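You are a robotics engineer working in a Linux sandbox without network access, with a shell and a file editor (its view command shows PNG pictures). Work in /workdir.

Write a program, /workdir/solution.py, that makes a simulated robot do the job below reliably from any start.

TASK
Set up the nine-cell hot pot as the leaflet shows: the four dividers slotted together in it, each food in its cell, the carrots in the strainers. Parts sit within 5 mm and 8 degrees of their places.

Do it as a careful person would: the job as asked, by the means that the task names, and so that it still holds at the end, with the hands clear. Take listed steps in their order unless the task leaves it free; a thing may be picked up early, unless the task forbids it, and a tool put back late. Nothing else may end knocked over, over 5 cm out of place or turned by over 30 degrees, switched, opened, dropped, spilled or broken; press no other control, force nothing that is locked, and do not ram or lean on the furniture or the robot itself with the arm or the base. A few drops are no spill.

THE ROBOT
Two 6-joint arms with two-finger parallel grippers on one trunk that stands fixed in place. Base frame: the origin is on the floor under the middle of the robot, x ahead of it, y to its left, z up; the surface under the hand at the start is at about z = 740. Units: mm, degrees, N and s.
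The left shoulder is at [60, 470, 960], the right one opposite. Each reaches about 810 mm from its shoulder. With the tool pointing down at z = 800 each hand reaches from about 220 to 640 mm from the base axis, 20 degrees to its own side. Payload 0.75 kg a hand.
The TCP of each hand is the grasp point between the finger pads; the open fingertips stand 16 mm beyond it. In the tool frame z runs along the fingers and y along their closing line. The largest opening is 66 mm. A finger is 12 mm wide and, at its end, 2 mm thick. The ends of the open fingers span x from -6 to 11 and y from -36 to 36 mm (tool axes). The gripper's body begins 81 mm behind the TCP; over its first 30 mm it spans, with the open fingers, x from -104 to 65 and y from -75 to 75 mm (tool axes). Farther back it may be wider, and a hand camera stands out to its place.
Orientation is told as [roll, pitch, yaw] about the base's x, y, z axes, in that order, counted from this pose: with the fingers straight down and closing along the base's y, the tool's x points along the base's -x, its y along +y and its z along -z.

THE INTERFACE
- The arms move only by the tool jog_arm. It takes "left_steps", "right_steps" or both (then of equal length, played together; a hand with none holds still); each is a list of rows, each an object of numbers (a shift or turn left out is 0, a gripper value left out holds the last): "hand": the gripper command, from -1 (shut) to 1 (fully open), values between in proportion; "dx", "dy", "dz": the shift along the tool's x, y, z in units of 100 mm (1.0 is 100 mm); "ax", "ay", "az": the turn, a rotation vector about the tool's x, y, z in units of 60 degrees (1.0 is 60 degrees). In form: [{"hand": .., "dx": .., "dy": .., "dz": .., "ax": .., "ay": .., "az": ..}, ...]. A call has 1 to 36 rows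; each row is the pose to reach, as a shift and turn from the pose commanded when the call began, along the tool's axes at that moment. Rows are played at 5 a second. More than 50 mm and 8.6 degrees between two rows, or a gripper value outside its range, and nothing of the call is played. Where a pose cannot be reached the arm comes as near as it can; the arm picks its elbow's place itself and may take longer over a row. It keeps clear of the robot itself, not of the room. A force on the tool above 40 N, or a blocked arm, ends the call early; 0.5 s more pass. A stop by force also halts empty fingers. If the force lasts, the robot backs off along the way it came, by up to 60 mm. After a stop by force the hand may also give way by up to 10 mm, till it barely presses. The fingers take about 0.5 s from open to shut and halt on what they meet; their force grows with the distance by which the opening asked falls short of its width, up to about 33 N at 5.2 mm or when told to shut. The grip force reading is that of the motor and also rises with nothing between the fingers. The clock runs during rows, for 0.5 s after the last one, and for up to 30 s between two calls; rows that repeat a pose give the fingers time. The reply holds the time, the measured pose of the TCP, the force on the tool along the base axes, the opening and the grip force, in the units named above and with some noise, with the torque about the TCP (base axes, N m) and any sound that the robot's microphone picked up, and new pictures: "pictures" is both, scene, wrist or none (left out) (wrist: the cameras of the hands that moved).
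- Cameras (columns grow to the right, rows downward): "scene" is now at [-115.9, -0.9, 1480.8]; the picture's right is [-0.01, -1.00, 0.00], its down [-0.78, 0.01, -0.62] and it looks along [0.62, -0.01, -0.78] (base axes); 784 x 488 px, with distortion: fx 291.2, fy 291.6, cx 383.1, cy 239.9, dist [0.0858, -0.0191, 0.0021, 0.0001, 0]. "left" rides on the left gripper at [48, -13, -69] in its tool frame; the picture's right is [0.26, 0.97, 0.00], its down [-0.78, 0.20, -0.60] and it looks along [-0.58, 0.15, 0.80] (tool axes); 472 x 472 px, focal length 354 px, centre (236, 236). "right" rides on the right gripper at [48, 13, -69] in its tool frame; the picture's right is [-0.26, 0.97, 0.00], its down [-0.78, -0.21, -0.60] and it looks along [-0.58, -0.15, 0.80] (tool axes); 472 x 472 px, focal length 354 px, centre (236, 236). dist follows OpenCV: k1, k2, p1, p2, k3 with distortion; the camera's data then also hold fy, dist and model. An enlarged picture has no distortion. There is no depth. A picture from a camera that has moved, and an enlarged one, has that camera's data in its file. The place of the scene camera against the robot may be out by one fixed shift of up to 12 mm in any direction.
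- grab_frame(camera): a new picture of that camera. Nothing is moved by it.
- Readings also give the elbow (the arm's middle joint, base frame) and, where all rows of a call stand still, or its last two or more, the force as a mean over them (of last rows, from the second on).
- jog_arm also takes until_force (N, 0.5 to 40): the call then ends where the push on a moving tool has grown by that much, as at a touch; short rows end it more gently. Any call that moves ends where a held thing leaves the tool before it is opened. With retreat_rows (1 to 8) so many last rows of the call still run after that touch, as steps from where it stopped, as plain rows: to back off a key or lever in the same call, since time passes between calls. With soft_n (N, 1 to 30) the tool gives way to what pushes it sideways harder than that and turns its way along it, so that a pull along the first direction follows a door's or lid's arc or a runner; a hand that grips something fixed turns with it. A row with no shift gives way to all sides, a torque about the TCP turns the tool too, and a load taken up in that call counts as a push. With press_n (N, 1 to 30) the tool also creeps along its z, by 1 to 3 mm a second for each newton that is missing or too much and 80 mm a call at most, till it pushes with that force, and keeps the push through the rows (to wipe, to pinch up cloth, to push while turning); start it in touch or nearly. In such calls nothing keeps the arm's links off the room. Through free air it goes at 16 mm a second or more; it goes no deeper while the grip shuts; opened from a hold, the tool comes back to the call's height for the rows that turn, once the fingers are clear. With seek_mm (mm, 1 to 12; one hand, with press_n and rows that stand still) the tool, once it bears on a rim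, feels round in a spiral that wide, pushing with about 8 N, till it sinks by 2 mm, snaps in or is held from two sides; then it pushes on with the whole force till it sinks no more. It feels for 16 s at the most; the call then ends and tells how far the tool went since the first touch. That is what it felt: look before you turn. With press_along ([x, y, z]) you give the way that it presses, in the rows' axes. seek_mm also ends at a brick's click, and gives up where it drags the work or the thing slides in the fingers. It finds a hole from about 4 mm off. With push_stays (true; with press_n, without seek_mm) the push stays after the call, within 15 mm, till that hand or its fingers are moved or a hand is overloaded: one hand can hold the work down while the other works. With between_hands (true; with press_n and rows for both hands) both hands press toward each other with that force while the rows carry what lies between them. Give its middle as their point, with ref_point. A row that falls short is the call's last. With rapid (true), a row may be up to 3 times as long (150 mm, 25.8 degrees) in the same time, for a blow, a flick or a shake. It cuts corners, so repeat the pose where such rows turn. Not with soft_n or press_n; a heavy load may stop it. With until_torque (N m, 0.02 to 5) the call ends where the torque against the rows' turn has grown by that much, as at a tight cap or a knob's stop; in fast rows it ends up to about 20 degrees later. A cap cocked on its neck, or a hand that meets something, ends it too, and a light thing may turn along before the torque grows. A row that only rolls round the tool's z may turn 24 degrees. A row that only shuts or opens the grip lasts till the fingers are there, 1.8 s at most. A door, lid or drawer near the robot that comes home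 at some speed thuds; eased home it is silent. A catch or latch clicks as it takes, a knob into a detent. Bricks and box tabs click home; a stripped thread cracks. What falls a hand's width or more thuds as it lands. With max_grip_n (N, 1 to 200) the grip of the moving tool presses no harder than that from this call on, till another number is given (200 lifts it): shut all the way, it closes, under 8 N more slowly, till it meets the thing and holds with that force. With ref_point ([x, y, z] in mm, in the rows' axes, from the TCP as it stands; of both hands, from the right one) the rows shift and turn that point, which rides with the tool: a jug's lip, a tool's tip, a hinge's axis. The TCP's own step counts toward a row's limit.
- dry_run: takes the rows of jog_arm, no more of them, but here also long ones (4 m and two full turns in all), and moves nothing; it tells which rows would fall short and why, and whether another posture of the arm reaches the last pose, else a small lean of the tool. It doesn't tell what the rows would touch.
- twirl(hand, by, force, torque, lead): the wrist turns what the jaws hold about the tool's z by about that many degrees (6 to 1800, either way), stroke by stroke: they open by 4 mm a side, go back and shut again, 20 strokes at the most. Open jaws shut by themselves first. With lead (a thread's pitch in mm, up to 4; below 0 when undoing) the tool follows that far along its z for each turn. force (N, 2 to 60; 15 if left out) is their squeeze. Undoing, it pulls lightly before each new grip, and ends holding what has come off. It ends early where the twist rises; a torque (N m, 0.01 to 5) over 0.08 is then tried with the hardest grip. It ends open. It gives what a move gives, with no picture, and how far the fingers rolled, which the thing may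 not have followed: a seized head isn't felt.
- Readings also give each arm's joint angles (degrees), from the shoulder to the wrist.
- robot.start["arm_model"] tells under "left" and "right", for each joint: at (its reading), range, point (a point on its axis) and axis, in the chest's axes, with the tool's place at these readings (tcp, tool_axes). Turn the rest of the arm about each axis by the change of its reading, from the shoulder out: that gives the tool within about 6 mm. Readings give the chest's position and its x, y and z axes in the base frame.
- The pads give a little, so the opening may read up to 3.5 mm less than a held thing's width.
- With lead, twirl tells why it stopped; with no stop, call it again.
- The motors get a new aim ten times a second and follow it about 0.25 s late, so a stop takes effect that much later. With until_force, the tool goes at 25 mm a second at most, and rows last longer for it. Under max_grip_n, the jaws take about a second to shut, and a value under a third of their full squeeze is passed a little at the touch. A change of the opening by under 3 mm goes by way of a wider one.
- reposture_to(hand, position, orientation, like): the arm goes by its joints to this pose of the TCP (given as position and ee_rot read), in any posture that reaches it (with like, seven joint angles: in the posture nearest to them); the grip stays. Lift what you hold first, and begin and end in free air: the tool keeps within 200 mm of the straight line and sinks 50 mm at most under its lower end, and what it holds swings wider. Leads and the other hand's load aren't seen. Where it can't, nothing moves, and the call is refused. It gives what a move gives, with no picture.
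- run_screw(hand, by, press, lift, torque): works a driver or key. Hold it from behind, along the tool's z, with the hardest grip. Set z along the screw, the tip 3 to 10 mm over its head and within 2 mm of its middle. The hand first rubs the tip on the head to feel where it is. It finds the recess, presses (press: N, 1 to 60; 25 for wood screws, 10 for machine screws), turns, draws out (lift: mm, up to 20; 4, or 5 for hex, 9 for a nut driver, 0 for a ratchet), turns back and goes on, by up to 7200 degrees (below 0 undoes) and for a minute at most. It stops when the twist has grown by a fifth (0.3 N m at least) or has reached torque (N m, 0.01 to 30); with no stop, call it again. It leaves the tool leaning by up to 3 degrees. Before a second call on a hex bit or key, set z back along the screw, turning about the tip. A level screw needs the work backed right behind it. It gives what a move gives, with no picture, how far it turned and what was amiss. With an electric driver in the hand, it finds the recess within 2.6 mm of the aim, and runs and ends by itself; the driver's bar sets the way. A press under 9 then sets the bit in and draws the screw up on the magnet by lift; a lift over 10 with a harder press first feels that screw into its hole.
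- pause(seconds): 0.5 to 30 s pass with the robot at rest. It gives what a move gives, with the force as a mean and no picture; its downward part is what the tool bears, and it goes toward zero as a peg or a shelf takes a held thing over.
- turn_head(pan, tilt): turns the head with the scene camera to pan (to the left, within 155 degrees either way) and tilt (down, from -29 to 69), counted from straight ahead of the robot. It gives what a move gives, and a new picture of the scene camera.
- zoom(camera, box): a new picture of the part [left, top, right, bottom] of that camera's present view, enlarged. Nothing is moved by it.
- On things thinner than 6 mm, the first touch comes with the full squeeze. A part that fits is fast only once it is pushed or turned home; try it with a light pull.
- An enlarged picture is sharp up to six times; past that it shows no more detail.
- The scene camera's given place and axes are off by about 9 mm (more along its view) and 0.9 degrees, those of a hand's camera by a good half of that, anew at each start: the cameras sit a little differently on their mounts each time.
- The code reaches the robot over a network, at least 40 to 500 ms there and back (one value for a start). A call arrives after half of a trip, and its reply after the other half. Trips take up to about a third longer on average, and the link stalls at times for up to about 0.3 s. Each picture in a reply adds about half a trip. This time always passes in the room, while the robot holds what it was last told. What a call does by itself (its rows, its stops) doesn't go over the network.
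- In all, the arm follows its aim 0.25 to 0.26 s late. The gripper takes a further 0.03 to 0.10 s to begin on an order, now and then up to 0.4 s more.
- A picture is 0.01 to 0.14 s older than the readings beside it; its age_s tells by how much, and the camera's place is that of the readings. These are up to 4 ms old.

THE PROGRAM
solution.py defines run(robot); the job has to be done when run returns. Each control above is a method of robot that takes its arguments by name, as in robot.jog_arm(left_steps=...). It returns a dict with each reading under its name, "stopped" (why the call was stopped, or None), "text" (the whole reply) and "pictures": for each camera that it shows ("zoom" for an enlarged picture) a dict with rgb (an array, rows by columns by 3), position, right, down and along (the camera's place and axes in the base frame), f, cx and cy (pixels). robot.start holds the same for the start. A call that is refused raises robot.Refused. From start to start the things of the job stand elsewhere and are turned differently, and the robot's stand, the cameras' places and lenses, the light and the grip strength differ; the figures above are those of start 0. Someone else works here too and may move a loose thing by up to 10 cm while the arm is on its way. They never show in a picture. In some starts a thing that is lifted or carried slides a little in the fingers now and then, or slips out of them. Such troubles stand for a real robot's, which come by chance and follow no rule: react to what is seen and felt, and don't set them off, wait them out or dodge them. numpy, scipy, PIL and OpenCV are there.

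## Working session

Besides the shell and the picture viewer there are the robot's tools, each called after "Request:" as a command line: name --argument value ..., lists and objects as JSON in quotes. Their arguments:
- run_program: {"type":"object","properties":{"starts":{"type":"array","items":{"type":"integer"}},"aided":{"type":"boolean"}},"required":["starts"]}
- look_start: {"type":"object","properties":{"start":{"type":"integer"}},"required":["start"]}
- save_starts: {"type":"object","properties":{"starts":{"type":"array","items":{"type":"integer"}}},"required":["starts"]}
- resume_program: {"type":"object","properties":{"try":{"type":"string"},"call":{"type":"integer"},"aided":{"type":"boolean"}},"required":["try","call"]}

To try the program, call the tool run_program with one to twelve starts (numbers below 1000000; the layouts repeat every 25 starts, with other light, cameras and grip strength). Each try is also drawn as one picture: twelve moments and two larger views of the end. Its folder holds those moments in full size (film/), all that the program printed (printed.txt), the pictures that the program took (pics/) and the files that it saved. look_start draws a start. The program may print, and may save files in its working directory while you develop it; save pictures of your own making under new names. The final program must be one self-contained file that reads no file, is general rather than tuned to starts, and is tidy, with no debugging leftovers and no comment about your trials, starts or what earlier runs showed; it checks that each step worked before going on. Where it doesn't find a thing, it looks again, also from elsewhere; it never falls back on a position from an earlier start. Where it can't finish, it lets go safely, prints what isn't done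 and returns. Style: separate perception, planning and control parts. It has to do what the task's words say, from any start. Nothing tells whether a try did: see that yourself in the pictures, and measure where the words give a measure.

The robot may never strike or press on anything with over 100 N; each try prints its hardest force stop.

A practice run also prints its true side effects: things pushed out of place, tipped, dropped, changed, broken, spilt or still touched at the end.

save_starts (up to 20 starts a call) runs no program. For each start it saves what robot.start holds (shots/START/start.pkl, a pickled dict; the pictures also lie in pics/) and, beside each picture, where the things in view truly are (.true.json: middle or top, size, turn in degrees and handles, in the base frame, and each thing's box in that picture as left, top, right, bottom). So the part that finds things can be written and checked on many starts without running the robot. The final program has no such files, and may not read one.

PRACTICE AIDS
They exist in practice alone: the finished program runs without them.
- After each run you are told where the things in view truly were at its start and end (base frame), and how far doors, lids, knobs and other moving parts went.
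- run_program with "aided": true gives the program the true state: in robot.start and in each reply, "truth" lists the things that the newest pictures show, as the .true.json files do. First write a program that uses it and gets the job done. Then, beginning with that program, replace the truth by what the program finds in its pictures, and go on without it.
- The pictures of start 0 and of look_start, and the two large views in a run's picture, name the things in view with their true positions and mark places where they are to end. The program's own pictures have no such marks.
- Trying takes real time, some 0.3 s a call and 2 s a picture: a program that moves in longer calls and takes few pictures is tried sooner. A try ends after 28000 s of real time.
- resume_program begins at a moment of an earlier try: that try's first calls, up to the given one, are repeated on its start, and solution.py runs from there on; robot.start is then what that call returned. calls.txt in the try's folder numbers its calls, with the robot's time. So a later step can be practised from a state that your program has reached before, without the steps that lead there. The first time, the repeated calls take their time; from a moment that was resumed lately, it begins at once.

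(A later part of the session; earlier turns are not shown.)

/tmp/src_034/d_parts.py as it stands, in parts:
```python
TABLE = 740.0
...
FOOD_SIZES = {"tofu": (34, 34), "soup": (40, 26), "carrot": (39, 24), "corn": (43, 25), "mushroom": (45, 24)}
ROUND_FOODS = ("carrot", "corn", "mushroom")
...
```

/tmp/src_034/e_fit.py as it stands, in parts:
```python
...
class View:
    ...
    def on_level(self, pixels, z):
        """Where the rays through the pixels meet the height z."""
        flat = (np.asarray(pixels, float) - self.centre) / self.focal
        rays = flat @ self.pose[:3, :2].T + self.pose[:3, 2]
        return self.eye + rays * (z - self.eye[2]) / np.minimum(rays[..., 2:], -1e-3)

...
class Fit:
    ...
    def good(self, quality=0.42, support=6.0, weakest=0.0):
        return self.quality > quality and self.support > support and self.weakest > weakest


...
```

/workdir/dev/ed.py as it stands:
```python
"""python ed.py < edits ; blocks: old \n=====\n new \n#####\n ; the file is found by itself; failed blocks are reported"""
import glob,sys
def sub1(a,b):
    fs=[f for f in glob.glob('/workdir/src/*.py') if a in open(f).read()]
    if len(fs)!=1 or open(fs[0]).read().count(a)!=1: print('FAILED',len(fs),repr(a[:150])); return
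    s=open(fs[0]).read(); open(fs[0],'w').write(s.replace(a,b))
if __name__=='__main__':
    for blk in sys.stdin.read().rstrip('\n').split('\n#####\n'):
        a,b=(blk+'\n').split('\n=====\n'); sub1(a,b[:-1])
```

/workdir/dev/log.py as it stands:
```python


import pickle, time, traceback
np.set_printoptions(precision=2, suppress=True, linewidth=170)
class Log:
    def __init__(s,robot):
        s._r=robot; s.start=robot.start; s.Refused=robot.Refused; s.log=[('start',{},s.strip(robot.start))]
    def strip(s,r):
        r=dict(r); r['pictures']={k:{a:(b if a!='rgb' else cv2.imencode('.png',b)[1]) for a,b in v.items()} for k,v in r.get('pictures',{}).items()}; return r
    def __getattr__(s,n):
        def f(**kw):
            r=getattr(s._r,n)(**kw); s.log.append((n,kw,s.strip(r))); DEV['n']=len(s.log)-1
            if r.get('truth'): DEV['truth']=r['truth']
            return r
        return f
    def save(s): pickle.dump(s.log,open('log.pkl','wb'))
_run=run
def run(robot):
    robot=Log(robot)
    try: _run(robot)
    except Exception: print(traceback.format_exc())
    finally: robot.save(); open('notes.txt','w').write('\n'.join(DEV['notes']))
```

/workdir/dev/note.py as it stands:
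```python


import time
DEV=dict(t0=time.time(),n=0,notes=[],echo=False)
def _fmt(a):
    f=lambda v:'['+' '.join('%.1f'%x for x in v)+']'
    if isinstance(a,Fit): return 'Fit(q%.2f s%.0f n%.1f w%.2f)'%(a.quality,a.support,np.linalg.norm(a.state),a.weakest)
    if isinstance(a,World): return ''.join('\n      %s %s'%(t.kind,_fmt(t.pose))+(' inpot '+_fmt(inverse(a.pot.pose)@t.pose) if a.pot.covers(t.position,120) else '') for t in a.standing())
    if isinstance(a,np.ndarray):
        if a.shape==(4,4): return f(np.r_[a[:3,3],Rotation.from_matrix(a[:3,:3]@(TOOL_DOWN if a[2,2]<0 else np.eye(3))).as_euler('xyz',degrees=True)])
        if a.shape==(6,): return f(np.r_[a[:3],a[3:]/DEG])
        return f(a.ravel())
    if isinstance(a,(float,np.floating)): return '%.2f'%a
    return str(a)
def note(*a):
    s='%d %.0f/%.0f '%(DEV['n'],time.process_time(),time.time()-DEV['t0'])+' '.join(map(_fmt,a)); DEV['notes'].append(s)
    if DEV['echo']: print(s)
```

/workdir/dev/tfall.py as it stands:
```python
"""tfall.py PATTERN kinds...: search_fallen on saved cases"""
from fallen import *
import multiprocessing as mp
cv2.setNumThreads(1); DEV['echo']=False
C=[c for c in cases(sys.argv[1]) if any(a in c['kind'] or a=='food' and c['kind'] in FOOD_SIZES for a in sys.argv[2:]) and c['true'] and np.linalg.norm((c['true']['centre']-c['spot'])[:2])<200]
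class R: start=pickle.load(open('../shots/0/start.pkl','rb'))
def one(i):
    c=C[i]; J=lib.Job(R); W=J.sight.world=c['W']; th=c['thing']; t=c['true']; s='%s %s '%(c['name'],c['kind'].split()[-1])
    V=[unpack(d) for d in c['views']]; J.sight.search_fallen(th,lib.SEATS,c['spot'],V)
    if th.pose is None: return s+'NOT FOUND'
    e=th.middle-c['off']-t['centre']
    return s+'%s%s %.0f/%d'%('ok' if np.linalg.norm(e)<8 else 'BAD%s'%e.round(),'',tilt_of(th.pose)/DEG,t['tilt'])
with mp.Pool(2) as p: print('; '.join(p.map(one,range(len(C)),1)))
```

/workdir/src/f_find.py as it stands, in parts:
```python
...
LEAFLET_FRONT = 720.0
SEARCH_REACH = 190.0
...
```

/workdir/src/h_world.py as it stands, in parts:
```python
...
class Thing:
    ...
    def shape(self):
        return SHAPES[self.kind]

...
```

```bash
cd /workdir/dev; export OMP_NUM_THREADS=1 OPENBLAS_NUM_THREADS=1; grep -n "LEAFLET_FRONT" ../src/*.py | cut -c1-200; python ed.py <<'E'
    middle, depths = (Z * 8, (7, 3, 1)) if kind == "mushroom" else (Z * height / 2, (7, 3, -3, -8, -13))
    return [(middle, axis, size, depths if size == width else (7, 3, -3, -8, -13), 0)
            for axis, size in [(Z, height)] + [(axis, width) for axis in diameters[::1 if kind in ROUND_FOODS else 6]]]
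=====
    depths = (7, 3, -3, -8, -13)
    if kind == "mushroom":
        return [(Z * 8, Z, height, depths, 0)] + [(Z * 8, axis, width, (7, 3, 1), 0) for axis in diameters]
    return [(Z * height / 2, axis, size, depths, 0)
            for axis, size in [(Z, height)] + [(axis, width) for axis in diameters[::1 if kind in ROUND_FOODS else 6]]]
#####
        pixels = np.argwhere(self.colour)[:, ::-1]
        pixels = pixels[np.linalg.norm(self.view.on_level(pixels, TABLE + 30) - self.spot, axis=1) < 1.4 * SEARCH_REACH]
        if len(pixels):
=====
        pixels = np.argwhere(self.colour)[:, ::-1]
        if len(pixels):
#####
        self.view, self.spot = view, spot
=====
        self.view = view
#####
        for thing in things:
            if thing.kind == kind and thing.shape.bodies:
=====
        places = view.on_level(np.indices(view.size).T, TABLE + 30)
        self.colour[np.linalg.norm(places - spot, axis=2) > 1.4 * SEARCH_REACH] = 0
        self.colour[(places[..., 0] > LEAFLET_FRONT) & (kind in FOOD_SIZES)] = 0
        for thing in things:
            if thing.kind == kind and thing.shape.bodies:
#####
        return (fit.good(0.48, 10, 0.3) and body[:, 2].min() > TABLE - 6
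=====
        may_be_printed = thing.kind in FOOD_SIZES and middle[0] > LEAFLET_FRONT
        return (fit.good(0.7 if may_be_printed else 0.48, 10, 0.3) and body[:, 2].min() > TABLE - 6
E
time python tfall.py '03[04]_*' food
```

```text
../src/f_find.py:8:LEAFLET_FRONT = 720.0
../src/i_sight.py:274:                   for part in self.world.standing()) or spot[0] > LEAFLET_FRONT and not strainer:
12/104 mushroom ok 22/24; 13/141 tofu ok 2/0; 13/176 corn ok 41/40; 13/213 mushroom BAD[7. 5. 0.] 0/0; 14/114 corn ok 17/16; 14/134 corn ok 89/90; 15/155 soup ok 90/90; 15/175 corn ok 89/90; 15/198 mushroom ok 153/150; 16/168 mushroom ok 28/28; 17/111 corn ok 88/90; 17/177 mushroom ok 170/170; 18/147 corn NOT FOUND; 18/168 corn ok 30/30; 18/210 mushroom ok 170/170; 19/131 carrot ok 17/18; 20/108 corn ok 49/49; 20/129 soup ok 89/90; 20/149 carrot ok 89/90; 20/191 mushroom ok 161/159; 21/130 soup ok 2/0; 21/187 mushroom ok 173/170; 23/100 soup ok 90/90; 23/120 corn ok 34/33; 23/176 mushroom NOT FOUND; 2/425 tofu BAD[232. -38.   8.] 34/90; 2/520 corn ok 0/9; 2/612 mushroom ok 0/0; 2/644 mushroom ok 0/0; 2/663 mushroom ok 0/0; 2/681 mushroom ok 0/0
real	2m39.667s
user	4m55.224s
sys	0m11.959s
```

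```bash
cd /workdir; ls; wc -l src/*.py; cat src/f_find.py
```

```text
build.py
dev
dev_029.py
final_v1.py
final_v2.py
pics
runs
shots
solution.py
src
start0
   174 src/a_geometry.py
   103 src/c_shapes.py
   151 src/d_parts.py
   222 src/e_fit.py
   199 src/f_find.py
   102 src/g_calibration.py
   119 src/h_world.py
   352 src/i_sight.py
   577 src/k_plan.py
   252 src/m_control.py
   270 src/n_handling.py
   189 src/p_job.py
  2710 total


# ======================================================================================
# Perception: first guesses from colour and outline
# ======================================================================================

WORK_AREA = np.array([[160.0, -420.0], [820.0, 500.0]])
LEAFLET_FRONT = 720.0
SEARCH_REACH = 190.0


def starred(grey, pixels_per_mm):
    """The dark pixels around thin bright lines: in the shade a mushroom shows only by its star."""
    thin, wide = (cv2.getStructuringElement(cv2.MORPH_ELLIPSE, (int(mm * pixels_per_mm) | 1,) * 2) for mm in (5, 23))
    ground = cv2.morphologyEx(grey, cv2.MORPH_OPEN, thin)
    return (cv2.dilate(np.uint8(grey > 1.5 * ground), wide) > 0) & (ground < 90)


def colour_mask(view, kind):
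    """The pixels that have the colour of a food or of a strainer's grip, judged against the green table."""
    rgb = cv2.GaussianBlur(view.rgb.astype(np.float32), (0, 0), 1.0) + 1
    red, green, blue = np.moveaxis(rgb, 2, 0)
    table = (red < 0.72 * green) & (blue < 1.04 * green) & (blue > 0.78 * green)
    if table.mean() > 0.05:
        red, green, blue = np.moveaxis(rgb * (80, 145, 134) / np.median(rgb[table], axis=0), 2, 0)
    red, blue = red / green, blue / green
    mask = {"strainer": (blue > 1.6) & (red < 0.6) & (blue * green > 115),
            "carrot": (red > 1.2) & (blue < 0.96),
            "soup": (red > 1.15) & (blue > 0.96) & (red + blue > 2.45),
            "corn": (red > 0.8) & (red < 1.2) & (blue < 0.8),
            "tofu": (red > 0.7) & (red < 1.1) & (blue > 0.82) & (blue < 1.08) & (green > 125),
            "mushroom": (red > 0.76) & (red < 1.3) & (blue > 0.9) & (blue < 1.4) & (green < 115)}[kind]
    if kind == "mushroom":
        mask |= starred(green, view.focal / (view.eye[2] - TABLE))
    return (mask & (view.blocked == 0)).astype(np.float32)


def edges_across(slopes, angle):
    """How clearly each pixel lies on an edge whose normal has this angle, from 0 to 1."""
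    across, along = (np.linalg.norm(slopes @ axis, axis=2) for axis in turn(Z * angle)[:2, :2].T.astype(np.float32))
    edge = np.maximum(across - 2 * along, 0)
    return edge / (edge + 4)


class TopView:
    """The work area as if seen from straight above, true for whatever lies at one height."""

    STEP = 2.0

    def __init__(self, view, level):
        xs, ys = (np.arange(low, high, self.STEP) for low, high in WORK_AREA.T)
        self.points = np.stack(np.meshgrid(xs, ys, [level], indexing="ij"), axis=-1)[:, :, 0]
        self.view, self.pixels = view, view.project(self.points)
        self.shown = view.shows(self.pixels)

    def peaks(self, score, apart, count):
        tops = np.argwhere((score == ndimage.maximum_filter(score, int(apart / self.STEP) * 2 + 1)) & (score > 0))
        return [tuple(top) for top in tops[np.argsort(-score[tuple(tops.T)])[:count]]]

    def blobs(self, mask, radius, count):
        """Middles of the patches of a mask that have about this radius, clearest first."""
        flat = self.view.sample(self.pixels, mask) * self.shown
        inner, outer = (cv2.GaussianBlur(flat, (0, 0), share * radius / self.STEP) for share in (0.65, 1.4))
        return [self.points[top] for top in self.peaks(inner - outer - 0.07, radius, count)]

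    def outlines(self, lines, yaws, count):
        """(x, y, yaw) at which lines along a part's x and y lie best on edges, clearest first."""
        slopes = np.stack(np.gradient(self.view.sample(self.pixels), axis=(0, 1)), axis=-1)
        reach = int(np.linalg.norm(lines, axis=-1).max() / self.STEP) + 2
        best, best_yaw = np.zeros(self.shown.shape), np.zeros(self.shown.shape)
        for yaw in yaws:
            axes, score = turn(Z * yaw)[:2, :2], 0
            for k in (0, 1):
                stencil = np.zeros((2 * reach + 1,) * 2, np.float32)
                for line in lines[lines[:, 0, k] == lines[:, 1, k]]:
                    cv2.line(stencil, *np.round(line @ axes.T / self.STEP + reach).astype(int)[:, ::-1].tolist(), 1)
                edge = cv2.blur(cv2.dilate(edges_across(slopes, yaw + k * np.pi / 2) * self.shown, np.ones((3, 3))), (3, 3))
                score = score + cv2.filter2D(edge, -1, stencil, borderType=cv2.BORDER_CONSTANT)
            best_yaw[score > best] = yaw
            best = np.maximum(best, score)
        return [(*self.points[top][:2], best_yaw[top]) for top in self.peaks(best, 14, count)]


def sides_of(x, y):
    corners = rectangle(x, y, 0)[:, :2]
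    return np.stack([corners[:-1], corners[1:]], axis=1)


def coloured_share(view, kind, place, boxes, if_unseen=0.0):
    """How much of what should show of a part's coloured body has its colour."""
    body = carry(place, SHAPES[kind].bodies[-1])
    points = body * 0.85 + body.mean(axis=0) * 0.15
    pixels = view.project(points[~hidden(points, view.eye, boxes)])
    pixels = pixels[view.shows(pixels)]
    return view.sample(pixels, colour_mask(view, kind)).mean() if len(pixels) else if_unseen


# ======================================================================================
# Perception: first guesses for a part that has fallen and may lie any way up
# ======================================================================================


class Clues:
    """What one view tells of a lost part: edges that no known thing explains, and the part's colour."""

    WAYS = 8

    def __init__(self, view, kind, things, spot):
        self.view = view
        self.scale = view.focal / np.linalg.norm(spot - view.eye)
        known = shape_of(things, np.eye(4))
        ends = known.seen_from(view.eye)[0]
        ends = ends[~hidden(ends.mean(axis=1), view.eye, known.boxes) & (view.depth(ends).min(axis=1) > 20)]
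        fresh = cv2.polylines(1 - view.blocked, list(view.project(ends).round().astype(np.int32)), False, 0, 3)
        slopes = np.stack(np.gradient(view.channels, axis=(1, 0)), axis=-1)
        self.edges = [edges_across(slopes, (k / self.WAYS + 0.5) * np.pi) * fresh for k in range(self.WAYS)]
        self.colour = np.zeros(fresh.shape) if kind in DIVIDERS else colour_mask(view, kind)
        places = view.on_level(np.indices(view.size).T, TABLE + 30)
        self.colour[np.linalg.norm(places - spot, axis=2) > 1.4 * SEARCH_REACH] = 0
        self.colour[(places[..., 0] > LEAFLET_FRONT) & (kind in FOOD_SIZES)] = 0
        for thing in things:
            if thing.kind == kind and thing.shape.bodies:
                cv2.fillConvexPoly(self.colour, view.outline(carry(thing.pose, thing.shape.bodies[-1])), 0)
        self.maps = None

    def widen(self, tolerance):
        """Lets the clues count within so many mm; edges count less where there are many."""
        size = (int(2 * tolerance * self.scale) | 1,) * 2
        wide = [cv2.blur(cv2.dilate(edge, np.ones(size)), size) for edge in self.edges]
        self.maps = np.array([edge - cv2.blur(edge, (5 * size[0],) * 2) / 2 for edge in wide] + [cv2.blur(self.colour, size)])
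        self.maps[:, (0, -1)] = self.maps[:, :, (0, -1)] = 0

    def attract(self, places, point, random):
        """Shifts each of these poses sideways, so that this point of the part falls on some pixel of its colour."""
        pixels = np.argwhere(self.colour)[:, ::-1]
        if len(pixels):
            points = places[:, :3, :3] @ point + places[:, :3, 3]
            places[:, :3, 3] += self.view.on_level(random.choice(pixels, len(places)), points[:, 2:]) - points

    def rate(self, places, ends, body):
        """How well each of many poses puts these edge pieces on edges, and these points on the colour."""
        seen = (inverse(self.view.pose) @ places)[:, :3].astype(np.float32)
        local = seen[:, :, :3] @ np.r_[ends[:, 0], ends[:, 1], body].T.astype(np.float32) + seen[:, :, 3:]
        flat = local[:, :2] * (self.view.focal / np.maximum(local[:, 2:], 20))
        start, end, inner = np.split(flat, (len(ends), 2 * len(ends)), axis=2)
        way = np.round(np.arctan2(*(end - start).swapaxes(0, 1)[::-1]) * (self.WAYS / np.pi)).astype(int) % self.WAYS

        def mean(layer, points):
            columns, rows = (np.clip(points[:, k] + self.view.centre[k] + 0.5, 0, self.view.size[k] - 1).astype(int) for k in (0, 1))
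            return self.maps[layer, rows, columns].mean(axis=1)

        return mean(way, (start + end) / 2) + 0.5 * mean(self.WAYS, inner)


def tumbled(kind, spot, reach, count, random):
    """Random poses in which a part may have come to rest near a spot: on the table or on other things."""
    def mostly(usual, other):
        return np.where(random.random(count) < 0.6, random.choice(usual, count), other)

    yaw, tilt, spin = random.uniform(-180, 180, (3, count))
    spin = mostly([0], spin / 9) if kind in DIVIDERS else spin
    rotations = Rotation.from_euler("ZYX" if kind in DIVIDERS else "ZXZ", degrees=True, angles=np.c_[
        (yaw, spin, mostly([-90, 90], tilt)) if kind in DIVIDERS else (yaw, mostly([0, 90, 90, 170], tilt), spin)]).as_matrix()
    places = np.tile(np.eye(4), (count, 1, 1))
    places[:, :3, :3] = rotations
    places[:, :2, 3] = spot[:2] + random.uniform(-reach, reach, (count, 2))
    places[:, 2, 3] = TABLE + mostly([0, 0, 3, POT_RIM * (kind in DIVIDERS)], random.uniform(0, POT_RIM, count))
    places[:, 2, 3] -= (rotations[:, 2] @ part_points(kind)[::7].T).min(axis=1)
    return places


def fallen_guesses(kind, clues, spot, count):
    """The likeliest poses of a fallen part: many random ones are rated, and the best are shaken to better ones."""
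    shape, random = SHAPES[kind], np.random.default_rng(0)
    body = shape.bodies[-1] if shape.bodies else part_points(kind)
    middle, weight = body.mean(axis=0), shape.weight * np.linalg.norm(np.ptp(shape.ends, axis=1), axis=1) ** 0.5
    levers = np.linalg.norm(np.cross(np.eye(3)[:, None], part_points(kind) - middle), axis=2).max(axis=1)

    def rated(places, pieces):
        ends = random.choice(shape.ends, pieces, p=weight / weight.sum())
        inner = middle + 0.85 * (random.choice(body, pieces // 2) - middle)
        return sum(clue.rate(places, ends, inner) for clue in clues)

    places = tumbled(kind, spot, SEARCH_REACH, 150000, random)[:, None]
    for clue, share in zip(clues, np.array_split(places[:, 0], len(clues) + 2)):
        clue.attract(share, middle, random)
    for tolerance, kept, pieces in ((6, 2000, 20), (5, 1000, 30), (4, 500, 40), (3, 300, 50), (2.5, 200, 60), (2, 150, 80), (1.5, 100, 100)):
        for clue in clues:
            clue.widen(tolerance)
        scores = rated(places.reshape(-1, 4, 4), pieces).reshape(places.shape[:2])
        order = np.argsort(-scores.max(axis=1))[:kept]
        best = places[order, scores.argmax(axis=1)[order]]
        twists = tolerance * random.normal(size=(kept, 30, 6)) * np.linspace(0, 1.5, 30)[:, None] / np.r_[1, 1, 1, levers / 1.5]
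        places = best[:, None] @ pose(middle) @ steps_of(twists.reshape(-1, 6)).reshape(kept, -1, 4, 4) @ pose(-middle)
    guesses = []
    for place in best:
        if all(np.abs(carry(place - other, body)).max() > 12 for other in guesses):
            guesses.append(place)
    return guesses[:count]
```

```bash
cd /workdir; cat dev/tfall.py; cat build.py; ls runs | tail -30
```

```text
"""tfall.py PATTERN kinds...: search_fallen on saved cases"""
from fallen import *
import multiprocessing as mp
cv2.setNumThreads(1); DEV['echo']=False
C=[c for c in cases(sys.argv[1]) if any(a in c['kind'] or a=='food' and c['kind'] in FOOD_SIZES for a in sys.argv[2:]) and c['true'] and np.linalg.norm((c['true']['centre']-c['spot'])[:2])<200]
class R: start=pickle.load(open('../shots/0/start.pkl','rb'))
def one(i):
    c=C[i]; J=lib.Job(R); W=J.sight.world=c['W']; th=c['thing']; t=c['true']; s='%s %s '%(c['name'],c['kind'].split()[-1])
    V=[unpack(d) for d in c['views']]; J.sight.search_fallen(th,lib.SEATS,c['spot'],V)
    if th.pose is None: return s+'NOT FOUND'
    e=th.middle-c['off']-t['centre']
    return s+'%s%s %.0f/%d'%('ok' if np.linalg.norm(e)<8 else 'BAD%s'%e.round(),'',tilt_of(th.pose)/DEG,t['tilt'])
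with mp.Pool(2) as p: print('; '.join(p.map(one,range(len(C)),1)))
import glob,sys,re
src=''.join(open(f).read() for f in sorted(glob.glob('/workdir/src/*.py')))
if 'final' in sys.argv:
    src=re.sub(r'(?m)^ *for [^\n]*:\n( *)note\([^\n]*\n(?!\1)','',src)
    src=re.sub(r'(?m)^ *note\(.*\n','',src)
else:
    src+=open('/workdir/dev/note.py').read()+''.join(open(f).read() for f in sys.argv[1:])+open('/workdir/dev/log.py').read()
compile(src,'solution.py','exec'); open('/workdir/solution.py','w').write(src); print(len(src.splitlines()),'lines')
030_start23
031_start59
031_start60
031_start61
031_start62
031_start63
031_start64
031_start65
031_start66
031_start67
031_start68
031_start69
031_start70
032_start0
032_start1
032_start2
032_start3
032_start4
032_start5
032_start6
032_start7
033_start0
033_start1
033_start2
034_start1
034_start2
034_start3
034_start4
034_start5
034_start6
```

```bash
cd /workdir; cat src/i_sight.py
```

```text
# ======================================================================================
# Perception: looking
# ======================================================================================


class Sight:
    """Takes pictures and keeps the world and the arms' calibration up to date. It moves no arm."""

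    def __init__(self, link, arms, world):
        self.link, self.arms, self.world = link, arms, world
        self.scene_camera = link.readings["pictures"]["scene"]
        self.scene_error = None
        self.recent = []
        self.pans = itertools.cycle((0, 8, -8))

    def aim_head(self):
        """Turns the head to the table, a little differently each time."""
        self.scene_camera = self.link.call("turn_head", pan=next(self.pans), tilt=50)["pictures"]["scene"]

    @staticmethod
    def hide_arms(view, arms, own=None):
        for arm in arms:
            tool = arm.pose
            if arm is own:
                for side in (-1, 1):
                    tip, knuckle, root = (finger_corners(side, arm.opening, back) for back in (0, 55, 80))
                    base = np.r_[knuckle + 12 * Z, root]
                    view.block(carry(tool, np.r_[tip, knuckle]), 4)
                    view.block(carry(tool, np.r_[base, base + 40 * side * Y]), 4)
                continue
            cube = np.array(list(itertools.product((-38, 38), repeat=3)))
            joints = arm.chain.frames(arm.chain.joints(tool))[1][1:4]
            links = [np.r_[a + cube, b + cube] for a, b in zip(joints, joints[1:])]
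            for piece in list(carry(tool, hand_pieces(arm.opening)).reshape(-1, 8, 3)) + links:
                if view.depth(piece).min() > 10:
                    view.block(piece, 3 * view.focal / view.depth(piece).mean())

    def scene_view(self, points):
        """An enlarged picture of the scene camera that shows the points."""
        camera = self.scene_camera
        local = (points - camera["position"]) @ np.array([camera["right"], camera["down"], camera["along"]]).T
        lens = np.array([[camera["f"], 0, camera["cx"]], [0, camera.get("fy", camera["f"]), camera["cy"]], [0, 0, 1]])
        distortion = np.array(camera.get("dist", np.zeros(5)), float)
        pixels = cv2.projectPoints(local, np.zeros(3), np.zeros(3), lens, distortion)[0][:, 0]
        size = np.array(camera["rgb"].shape[1::-1])
        half = size * np.clip(((np.ptp(pixels, axis=0) + 24) / size).max(), 1 / 6, 1) / 2
        middle = np.clip((pixels.min(axis=0) + pixels.max(axis=0)) / 2, half, size - half)
        box = np.round(np.r_[middle - half, middle + half]).astype(int).tolist()
        view = View(self.link.call("zoom", camera="scene", box=box)["pictures"]["zoom"])
        if self.scene_error is not None:
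            view.pose = view.told @ self.scene_error
            view.block(np.r_[TRUNK_EDGE * (1, 2, 1), TRUNK_EDGE * (0, 2, 1)], 2)
        self.hide_arms(view, self.arms)
        return view

    def view_of(self, points):
        """Like scene_view, but a close picture taken since the last move serves again."""
        self.recent = [(time, view) for time, view in self.recent if time == self.link.moves]
        for _, view in self.recent:
            pixels = view.project(points)
            if np.all((pixels > 4) & (pixels < view.size - 4)):
                return view
        self.recent.append((self.link.moves, self.scene_view(points)))
        return self.recent[-1][1]

    def picture(self, arm):
        return View(self.link.call("grab_frame", camera=arm.side)["pictures"][arm.side])

    def find_camera(self, arm):
        """Measures where a hand's camera sits; tells whether the fingers showed clearly."""
        arm.mount, fit = find_mount(self.picture(arm), arm.reading, arm.opening)
        note("mount", arm.side, fit)
        return fit.good(0.7, 20)

    def hand_view(self, arm, facing_other=False):
        view = self.picture(arm)
        view.pose, view.reading = arm.pose @ arm.mount, arm.reading
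        self.hide_arms(view, [arm] if facing_other else self.arms, own=arm)
        return view

    def register(self, arm, view, without=()):
        """Lets an arm's calibration learn from its hand's picture; tells whether things were where they should be."""
        tool, spread = arm.calibration.true_pose(view.reading), arm.calibration.spread(view.reading)
        view.pose = tool @ arm.mount
        effort = 4 if np.linalg.norm(spread[3:]) > 1.5 * DEG else 1
        fit = fit_shape([view], shape_of(self.world.standing(without), tool), tool, spread, effort=effort)
        note("bearings", arm.side, fit, twist_between(fit.pose, tool))
        trusted = bool((fit.good(0.48, 8, 0.28) or fit.good(0.4, 45, 0.28)) and np.linalg.norm(fit.state) < 6)
        if trusted:
            arm.calibration.learn(view.reading, tool @ inverse(fit.pose) @ tool, fit.information)
            view.pose = arm.calibration.true_pose(view.reading) @ arm.mount
        return trusted

    def calibrate(self, arm, views):
        """Starts an arm's calibration. A first fit may slip along repeating edges, so the views lead in turn until all agree."""
        for first in range(len(views)):
            if all(self.register(arm, view) for view in views[first:] + views[:first]):
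                return True
            arm.calibration = Calibration(arm.chain)
        return False

    def bearings(self, arm, without=()):
        """A hand's picture, and whether the things around were where they should be and told its pose."""
        view = self.hand_view(arm)
        unhidden = view.blocked.copy()
        for thing in self.world.parts:
            if thing.holder:
                for body in thing.shape.bodies or [thing.corners(np.eye(4))]:
                    view.block(carry(thing.holder.held_pose, body), 10)
        trusted = self.register(arm, view, without)
        view.blocked = unhidden
        return view, trusted

    def fit_thing(self, thing, views, guess, spread, effort=1):
        return fit_shape(views, thing.shape, guess, spread, self.world.boxes([thing]), effort)

    def fit_standing(self, thing, view, guess, reach, degrees, effort=1):
        """Fits a part that may have slid and turned on its floor; None if it isn't there."""
        lean = 1.2 * (thing.kind in DIVIDERS)
        degrees *= {"corn": 0, "carrot": 0, "mushroom": 2}.get(thing.kind, 0.25 if lean else 1)
        foot = flat_pose(*guess[:2, 3], thing.corners(guess)[:, 2].min(), yaw_of(guess))
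        spread = spread_about(foot, guess, spread_of((reach, reach, lean), (lean / 3, lean / 3, degrees)))
        fit = self.fit_thing(thing, [view], guess, spread, effort)
        share = coloured_share(view, thing.kind, fit.pose, self.world.boxes([thing]), 1) if thing.shape.bodies else 1
        note("standing", thing.kind, fit, share, twist_between(guess, fit.pose))
        return fit if fit.good(0.42, 4) and share > 0.25 or fit.good(0.6, 12) else None

    def confirm(self, thing, view, reach=2.0):
        """Updates a part that is still about where it was; tells whether it is."""
        fit = self.fit_standing(thing, view, thing.pose, reach, 1.5 * reach)
        if fit:
            thing.pose = fit.pose
        return fit is not None

    def confirm_held(self, arm, views):
        """Updates how a part sits in the fingers; tells whether it is there."""
        thing, guess = arm.held, arm.held_pose
        spreads = [(arm.pose, spread_of((3, 1.2, 3), (0.8, 3, 0.8))), (arm.pose, spread_of((6, 1.2, 7), (1, 12, 1)))]
        if thing.kind in DIVIDERS:
            spreads.append((arm.pose, spread_of((6, 1.2, 7), (1, 4, 1))))
        if thing.kind == "strainer":
            spreads.append((guess @ pose(STRAINER_GRIP), spread_of(2, (1.5, 1.5, 20))))
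        fits = [self.fit_thing(thing, views, guess, spread_about(pivot, guess, spread), 3) for pivot, spread in spreads]
        fit = max(fits, key=lambda other: other.score + (other is fits[0]))
        note("held", thing.kind, fit, twist_between(np.eye(4), inverse(arm.pose) @ fit.pose @ inverse(arm.grip)))
        if fit.good(0.4, 4):
            arm.grip = inverse(arm.pose) @ fit.pose
        return fit.good(0.4, 4)

    def confirm_offered(self, giver, taker):
        """Updates where a part that is held out to the other hand is; tells whether it is there.

        The taker's camera does that best, but it would see a divider edge-on.
        """
        thing, guess = giver.held, giver.held_pose
        view = self.scene_view(thing.corners(guess)) if thing.kind in DIVIDERS else self.hand_view(taker, facing_other=True)
        spread = spread_of(3 if thing.kind in DIVIDERS else 6, (1.5, 8, 1.5))
        fit = self.fit_thing(thing, [view], guess, spread_about(giver.pose, guess, spread), 6)
        note("offered", giver.held.kind, fit, twist_between(giver.pose, giver.holding_at(fit.pose)))
        if fit.good(0.42, 5):
            giver.grip = inverse(giver.pose) @ fit.pose
        return fit.good(0.42, 5)

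    def confirm_vessel(self, vessel, least=0.0):
        """The same for the pot, tray or rack, together with what is in it. A shift under least is ignored."""
        group = self.world.with_contents(vessel)
        view = self.view_of(np.concatenate([thing.corners() for thing in group]))
        shown = [vessel] if vessel is self.world.pot else group
        fit = fit_shape([view], shape_of(shown, vessel.pose), vessel.pose,
                        spread_of((3, 3, 0), (0, 0, 1)), self.world.boxes(shown), effort=2)
        note("vessel", vessel.kind, fit, twist_between(vessel.pose, fit.pose))
        there = fit.good(0.45, 12, 0.28)
        if there and np.abs(vessel.corners(fit.pose) - vessel.corners()).max() > least:
            self.world.move(vessel, fit.pose)
        return there

    def wide_view(self):
        return self.scene_view(np.array(list(itertools.product((230, WORK_AREA[1, 0]), WORK_AREA[:, 1], (740, 800)))))

    def search_vessel(self, wide, shape, lines, level, yaws, without):
        spread = spread_of((7, 5, 0), (0, 0, 1.5))
        fits = []
        for x, y, yaw in TopView(wide, TABLE + level).outlines(lines, yaws, 5):
            guess = flat_pose(x, y, TABLE, yaw)
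            unlevelled = spread_about(wide.pose, guess, SCENE_CAMERA_SPREAD)
            fits.append(fit_shape([wide], shape, guess, unlevelled if self.scene_error is None else spread,
                                  self.world.boxes(without), effort=2))
        note("search", *fits)
        return max(fits, key=lambda fit: fit.score)

    def search_pot(self, wide):
        pot = self.world.pot
        group = self.world.with_contents(pot)
        fit = self.search_vessel(wide, pot.shape, sides_of(117, 117), POT_RIM, np.arange(-45, 45, 2) * DEG, group)
        if not fit.good(0.45, 25):
            return False
        if pot.pose is not None:
            self.world.move(pot, fit.pose)
        elif not self.level_scene(fit.pose):
            return False
        wide.pose = wide.told @ self.scene_error
        return self.confirm_vessel(pot)

    def level_scene(self, guess):
        """Measures where the scene camera truly is, and with that the pot; tells whether that worked."""
        pot, view = self.world.pot, self.scene_view(TRUNK_EDGE)
        trunk = fit_shape([view], edge_shape(TRUNK_EDGE), np.eye(4), spread_of((14, 0, 0), (0, 0, 1)), effort=4)
        note("trunk", trunk, trunk.pose)
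        if trunk.good(0.45, 10):
            seen = self.fit_thing(pot, [self.scene_view(pot.corners(guess))], guess, spread_of(4, 1), effort=3).pose
            self.scene_error = levelling(view.told, seen, carry(trunk.pose, TRUNK_EDGE))
            pot.pose = view.told @ self.scene_error @ inverse(view.told) @ seen
        return pot.pose is not None

    def search_tray(self, wide):
        tray = self.world.tray
        fit = self.search_vessel(wide, tray.shape, sides_of(TRAY_HALF, TRAY_HALF), TRAY_RIM,
                                 np.arange(-45, 45, 2) * DEG, self.world.with_contents(tray))
        if fit.good(0.45, 15):
            if tray.pose is not None:
                self.world.move(tray, fit.pose)
            tray.pose = fit.pose
        return fit.good(0.45, 15) and self.confirm_vessel(tray)

    def search_rack(self, wide):
        rack = self.world.rack
        group = self.world.with_contents(rack)
        slots = rack_slots(np.eye(4)) if rack.pose is None else [inverse(rack.pose) @ part.pose for part in group[1:]]
        if not slots:
            return False
        shape = Shape.joined([(rack.shape, np.eye(4))] + [(SHAPES["upper divider"], slot) for slot in slots])
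        lines = np.array([[(end * DIVIDER_LENGTH / 2, slot[1, 3]) for end in (-1, 1)] for slot in slots])
        fit = self.search_vessel(wide, shape, lines, RACK_FLOOR + DIVIDER_HEIGHT, np.arange(-60, 60, 2) * DEG, group)
        if fit.good(0.4, 20):
            if rack.pose is not None:
                self.world.move(rack, fit.pose)
            rack.pose = fit.pose
        return fit.good(0.4, 20)

    def search_places(self, thing, places, view_of):
        for place in places:
            if not self.world.is_taken(place, thing.kind):
                fit = self.fit_standing(thing, view_of(thing.corners(place)), place, 2, 2, 2)
                if fit and (thing.kind in DIVIDERS or fit.good(0.55)):
                    return fit.pose
        return None

    def sort_dividers(self, views):
        """Settles which of the dividers in the rack have their slots up."""
        dividers = [part for part in self.world.with_contents(self.world.rack) if part.kind in DIVIDERS]

        def slots_down(part):
            lower, upper = (fit_shape(views, SHAPES[kind], part.pose, spread_of(1, 0.4), self.world.boxes([part]), 2)
                            for kind in DIVIDERS)
            note("kind", part.pose, lower, upper, upper.score - lower.score)
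            return upper.score - lower.score

        for part, place in zip(dividers, [part.pose for part in sorted(dividers, key=slots_down)]):
            part.pose = place

    def search_coloured(self, thing, wide, view_of):
        strainer = thing.kind == "strainer"
        middle = STRAINER_GRIP if strainer else Z * FOOD_SIZES[thing.kind][1] * 0.6
        top = TopView(wide, TABLE + TRAY_FLOOR + middle[2])
        tray_yaw = 0 if self.world.tray.pose is None else yaw_of(self.world.tray.pose)
        yaws = np.arange(0, 360, 20) if strainer else (0,) if thing.kind in ROUND_FOODS else (0, 30, -30)
        for spot in top.blobs(colour_mask(wide, thing.kind), 12 if strainer else 22, 6):
            guesses = [flat_pose(*spot, tray_yaw + yaw * DEG) @ pose(-middle) for yaw in yaws]
            guesses = [at_height(guess, self.world.floor(guess[:3, 3], thing.kind)) for guess in guesses]
            if any(part.kind in FOOD_SIZES and not strainer and np.linalg.norm(part.position[:2] - spot[:2]) < 25
                   or part.kind == thing.kind and np.linalg.norm(carry(part.pose, middle) - spot) < 20
                   for part in self.world.standing()) or spot[0] > LEAFLET_FRONT and not strainer:
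                continue
            view = view_of(np.concatenate([thing.corners(guess) for guess in guesses]))
            fits = [fit for guess in guesses if (fit := self.fit_standing(thing, view, guess, 4, 8, 2))]
            if fits := [fit for fit in fits if fit.good(0.55)]:
                return max(fits, key=lambda fit: fit.score).pose
        return None

    def free_places(self, thing, seats):
        """The places that are made for a part and are not taken."""
        places = [seat.place(self.world) for seat in seats if seat.kind == thing.kind]
        if thing.kind in DIVIDERS and self.world.rack.pose is not None:
            places = rack_slots(self.world.rack.pose) + places
        return [place for place in places if not self.world.is_taken(place, thing.kind)]

    def search_standing(self, seats, wide, view_of=None):
        """Looks for the lost parts that have not fallen: all over a wide view, and at the places made for them."""
        view_of = view_of or (lambda points: wide)
        for part in self.world.lost():
            if not part.has_fallen and part.kind not in DIVIDERS:
                part.pose = self.search_coloured(part, wide, view_of)
            if not part.has_fallen and part.pose is None:
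                part.pose = self.search_places(part, self.free_places(part, seats), view_of)

    def is_plausible(self, thing, fit, views):
        """Whether a fit is good, over the table, on no other part, and of the part's colour."""
        body = carry(fit.pose, part_points(thing.kind))
        middle = thing.corners(fit.pose).mean(axis=0)
        may_be_printed = thing.kind in FOOD_SIZES and middle[0] > LEAFLET_FRONT
        return (fit.good(0.7 if may_be_printed else 0.48, 10, 0.3) and body[:, 2].min() > TABLE - 6
                and all(np.linalg.norm(middle - part.middle) > 15 for part in self.world.standing() if part in self.world.parts)
                and (thing.kind in DIVIDERS or max(coloured_share(view, thing.kind, fit.pose, self.world.boxes()) for view in views) > 0.4))

    def search_fallen(self, thing, seats, spot, views):
        """Looks for a lost part in any posture near a spot."""
        clues = [Clues(view, thing.kind, self.world.standing(), spot) for view in views]
        spread = spread_of((6, 3, 3), (6, 1.5, 1.5)) if thing.kind in DIVIDERS else spread_of(3, 8)
        spread = spread_about(pose(thing.corners(np.eye(4)).mean(axis=0)), np.eye(4), spread)
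        guesses = fallen_guesses(thing.kind, clues, spot, 12)
        guesses += [place for place in self.free_places(thing, seats) + [thing.last_seen]
                    if place is not None and np.linalg.norm(place[:2, 3] - spot[:2]) < SEARCH_REACH]
        fits = [self.fit_thing(thing, views, guess, spread) for guess in guesses]
        rotations = Rotation.create_group("O").as_matrix() @ turn((0.4, 0.2, 0)) if thing.kind in FOOD_SIZES else [turn(X * np.pi)]
        guesses = turned_over(thing.kind, max(fits, key=lambda fit: fit.score).pose, rotations)
        fits += [self.fit_thing(thing, views, guess, 1.7 * spread) for guess in guesses]
        fits.sort(key=lambda fit: -fit.score)
        note("fallen", thing.kind, *fits[:4], fits[0].pose)
        if fit := next((fit for fit in fits if self.is_plausible(thing, fit, views)), None):
            self.world.find(thing, fit.pose)
            note("found", thing.kind, fit, thing.middle, tilt_of(thing.pose) / DEG)

    def search_closely(self, seats, spot, arm, views):
        """Looks for all lost parts near a spot, in a hand's views of it and with the scene camera."""
        for view in views:
            self.register(arm, view)
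        scene = self.scene_view(carry(flat_pose(*spot[:2], TABLE), rectangle(SEARCH_REACH, SEARCH_REACH, 0)))
        for fallen in (True, False):
            for view in views * (not fallen):
                self.search_standing(seats, view)
            for part in self.world.lost():
                if part.has_fallen == fallen:
                    self.search_fallen(part, seats, spot, [scene] + views)

    def survey(self, seats):
        """Finds everything that is in no hand: where it was or else anywhere. Returns the vessels that do not show."""
        world = self.world
        wide = functools.cache(self.wide_view)
        missing = []
        for vessel, search in ((world.pot, self.search_pot), (world.tray, self.search_tray), (world.rack, self.search_rack)):
            if not (vessel.pose is not None and self.confirm_vessel(vessel)) and not search(wide()):
                missing.append(vessel)
        if world.pot in missing:
            return missing
        free = [part for part in world.standing() if part in world.parts]
        for part in [part for part in free if not self.confirm(part, self.view_of(part.corners()))]:
            part.lose()
        if world.lost():
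            self.search_standing(seats, wide(), self.view_of)
        return missing
```

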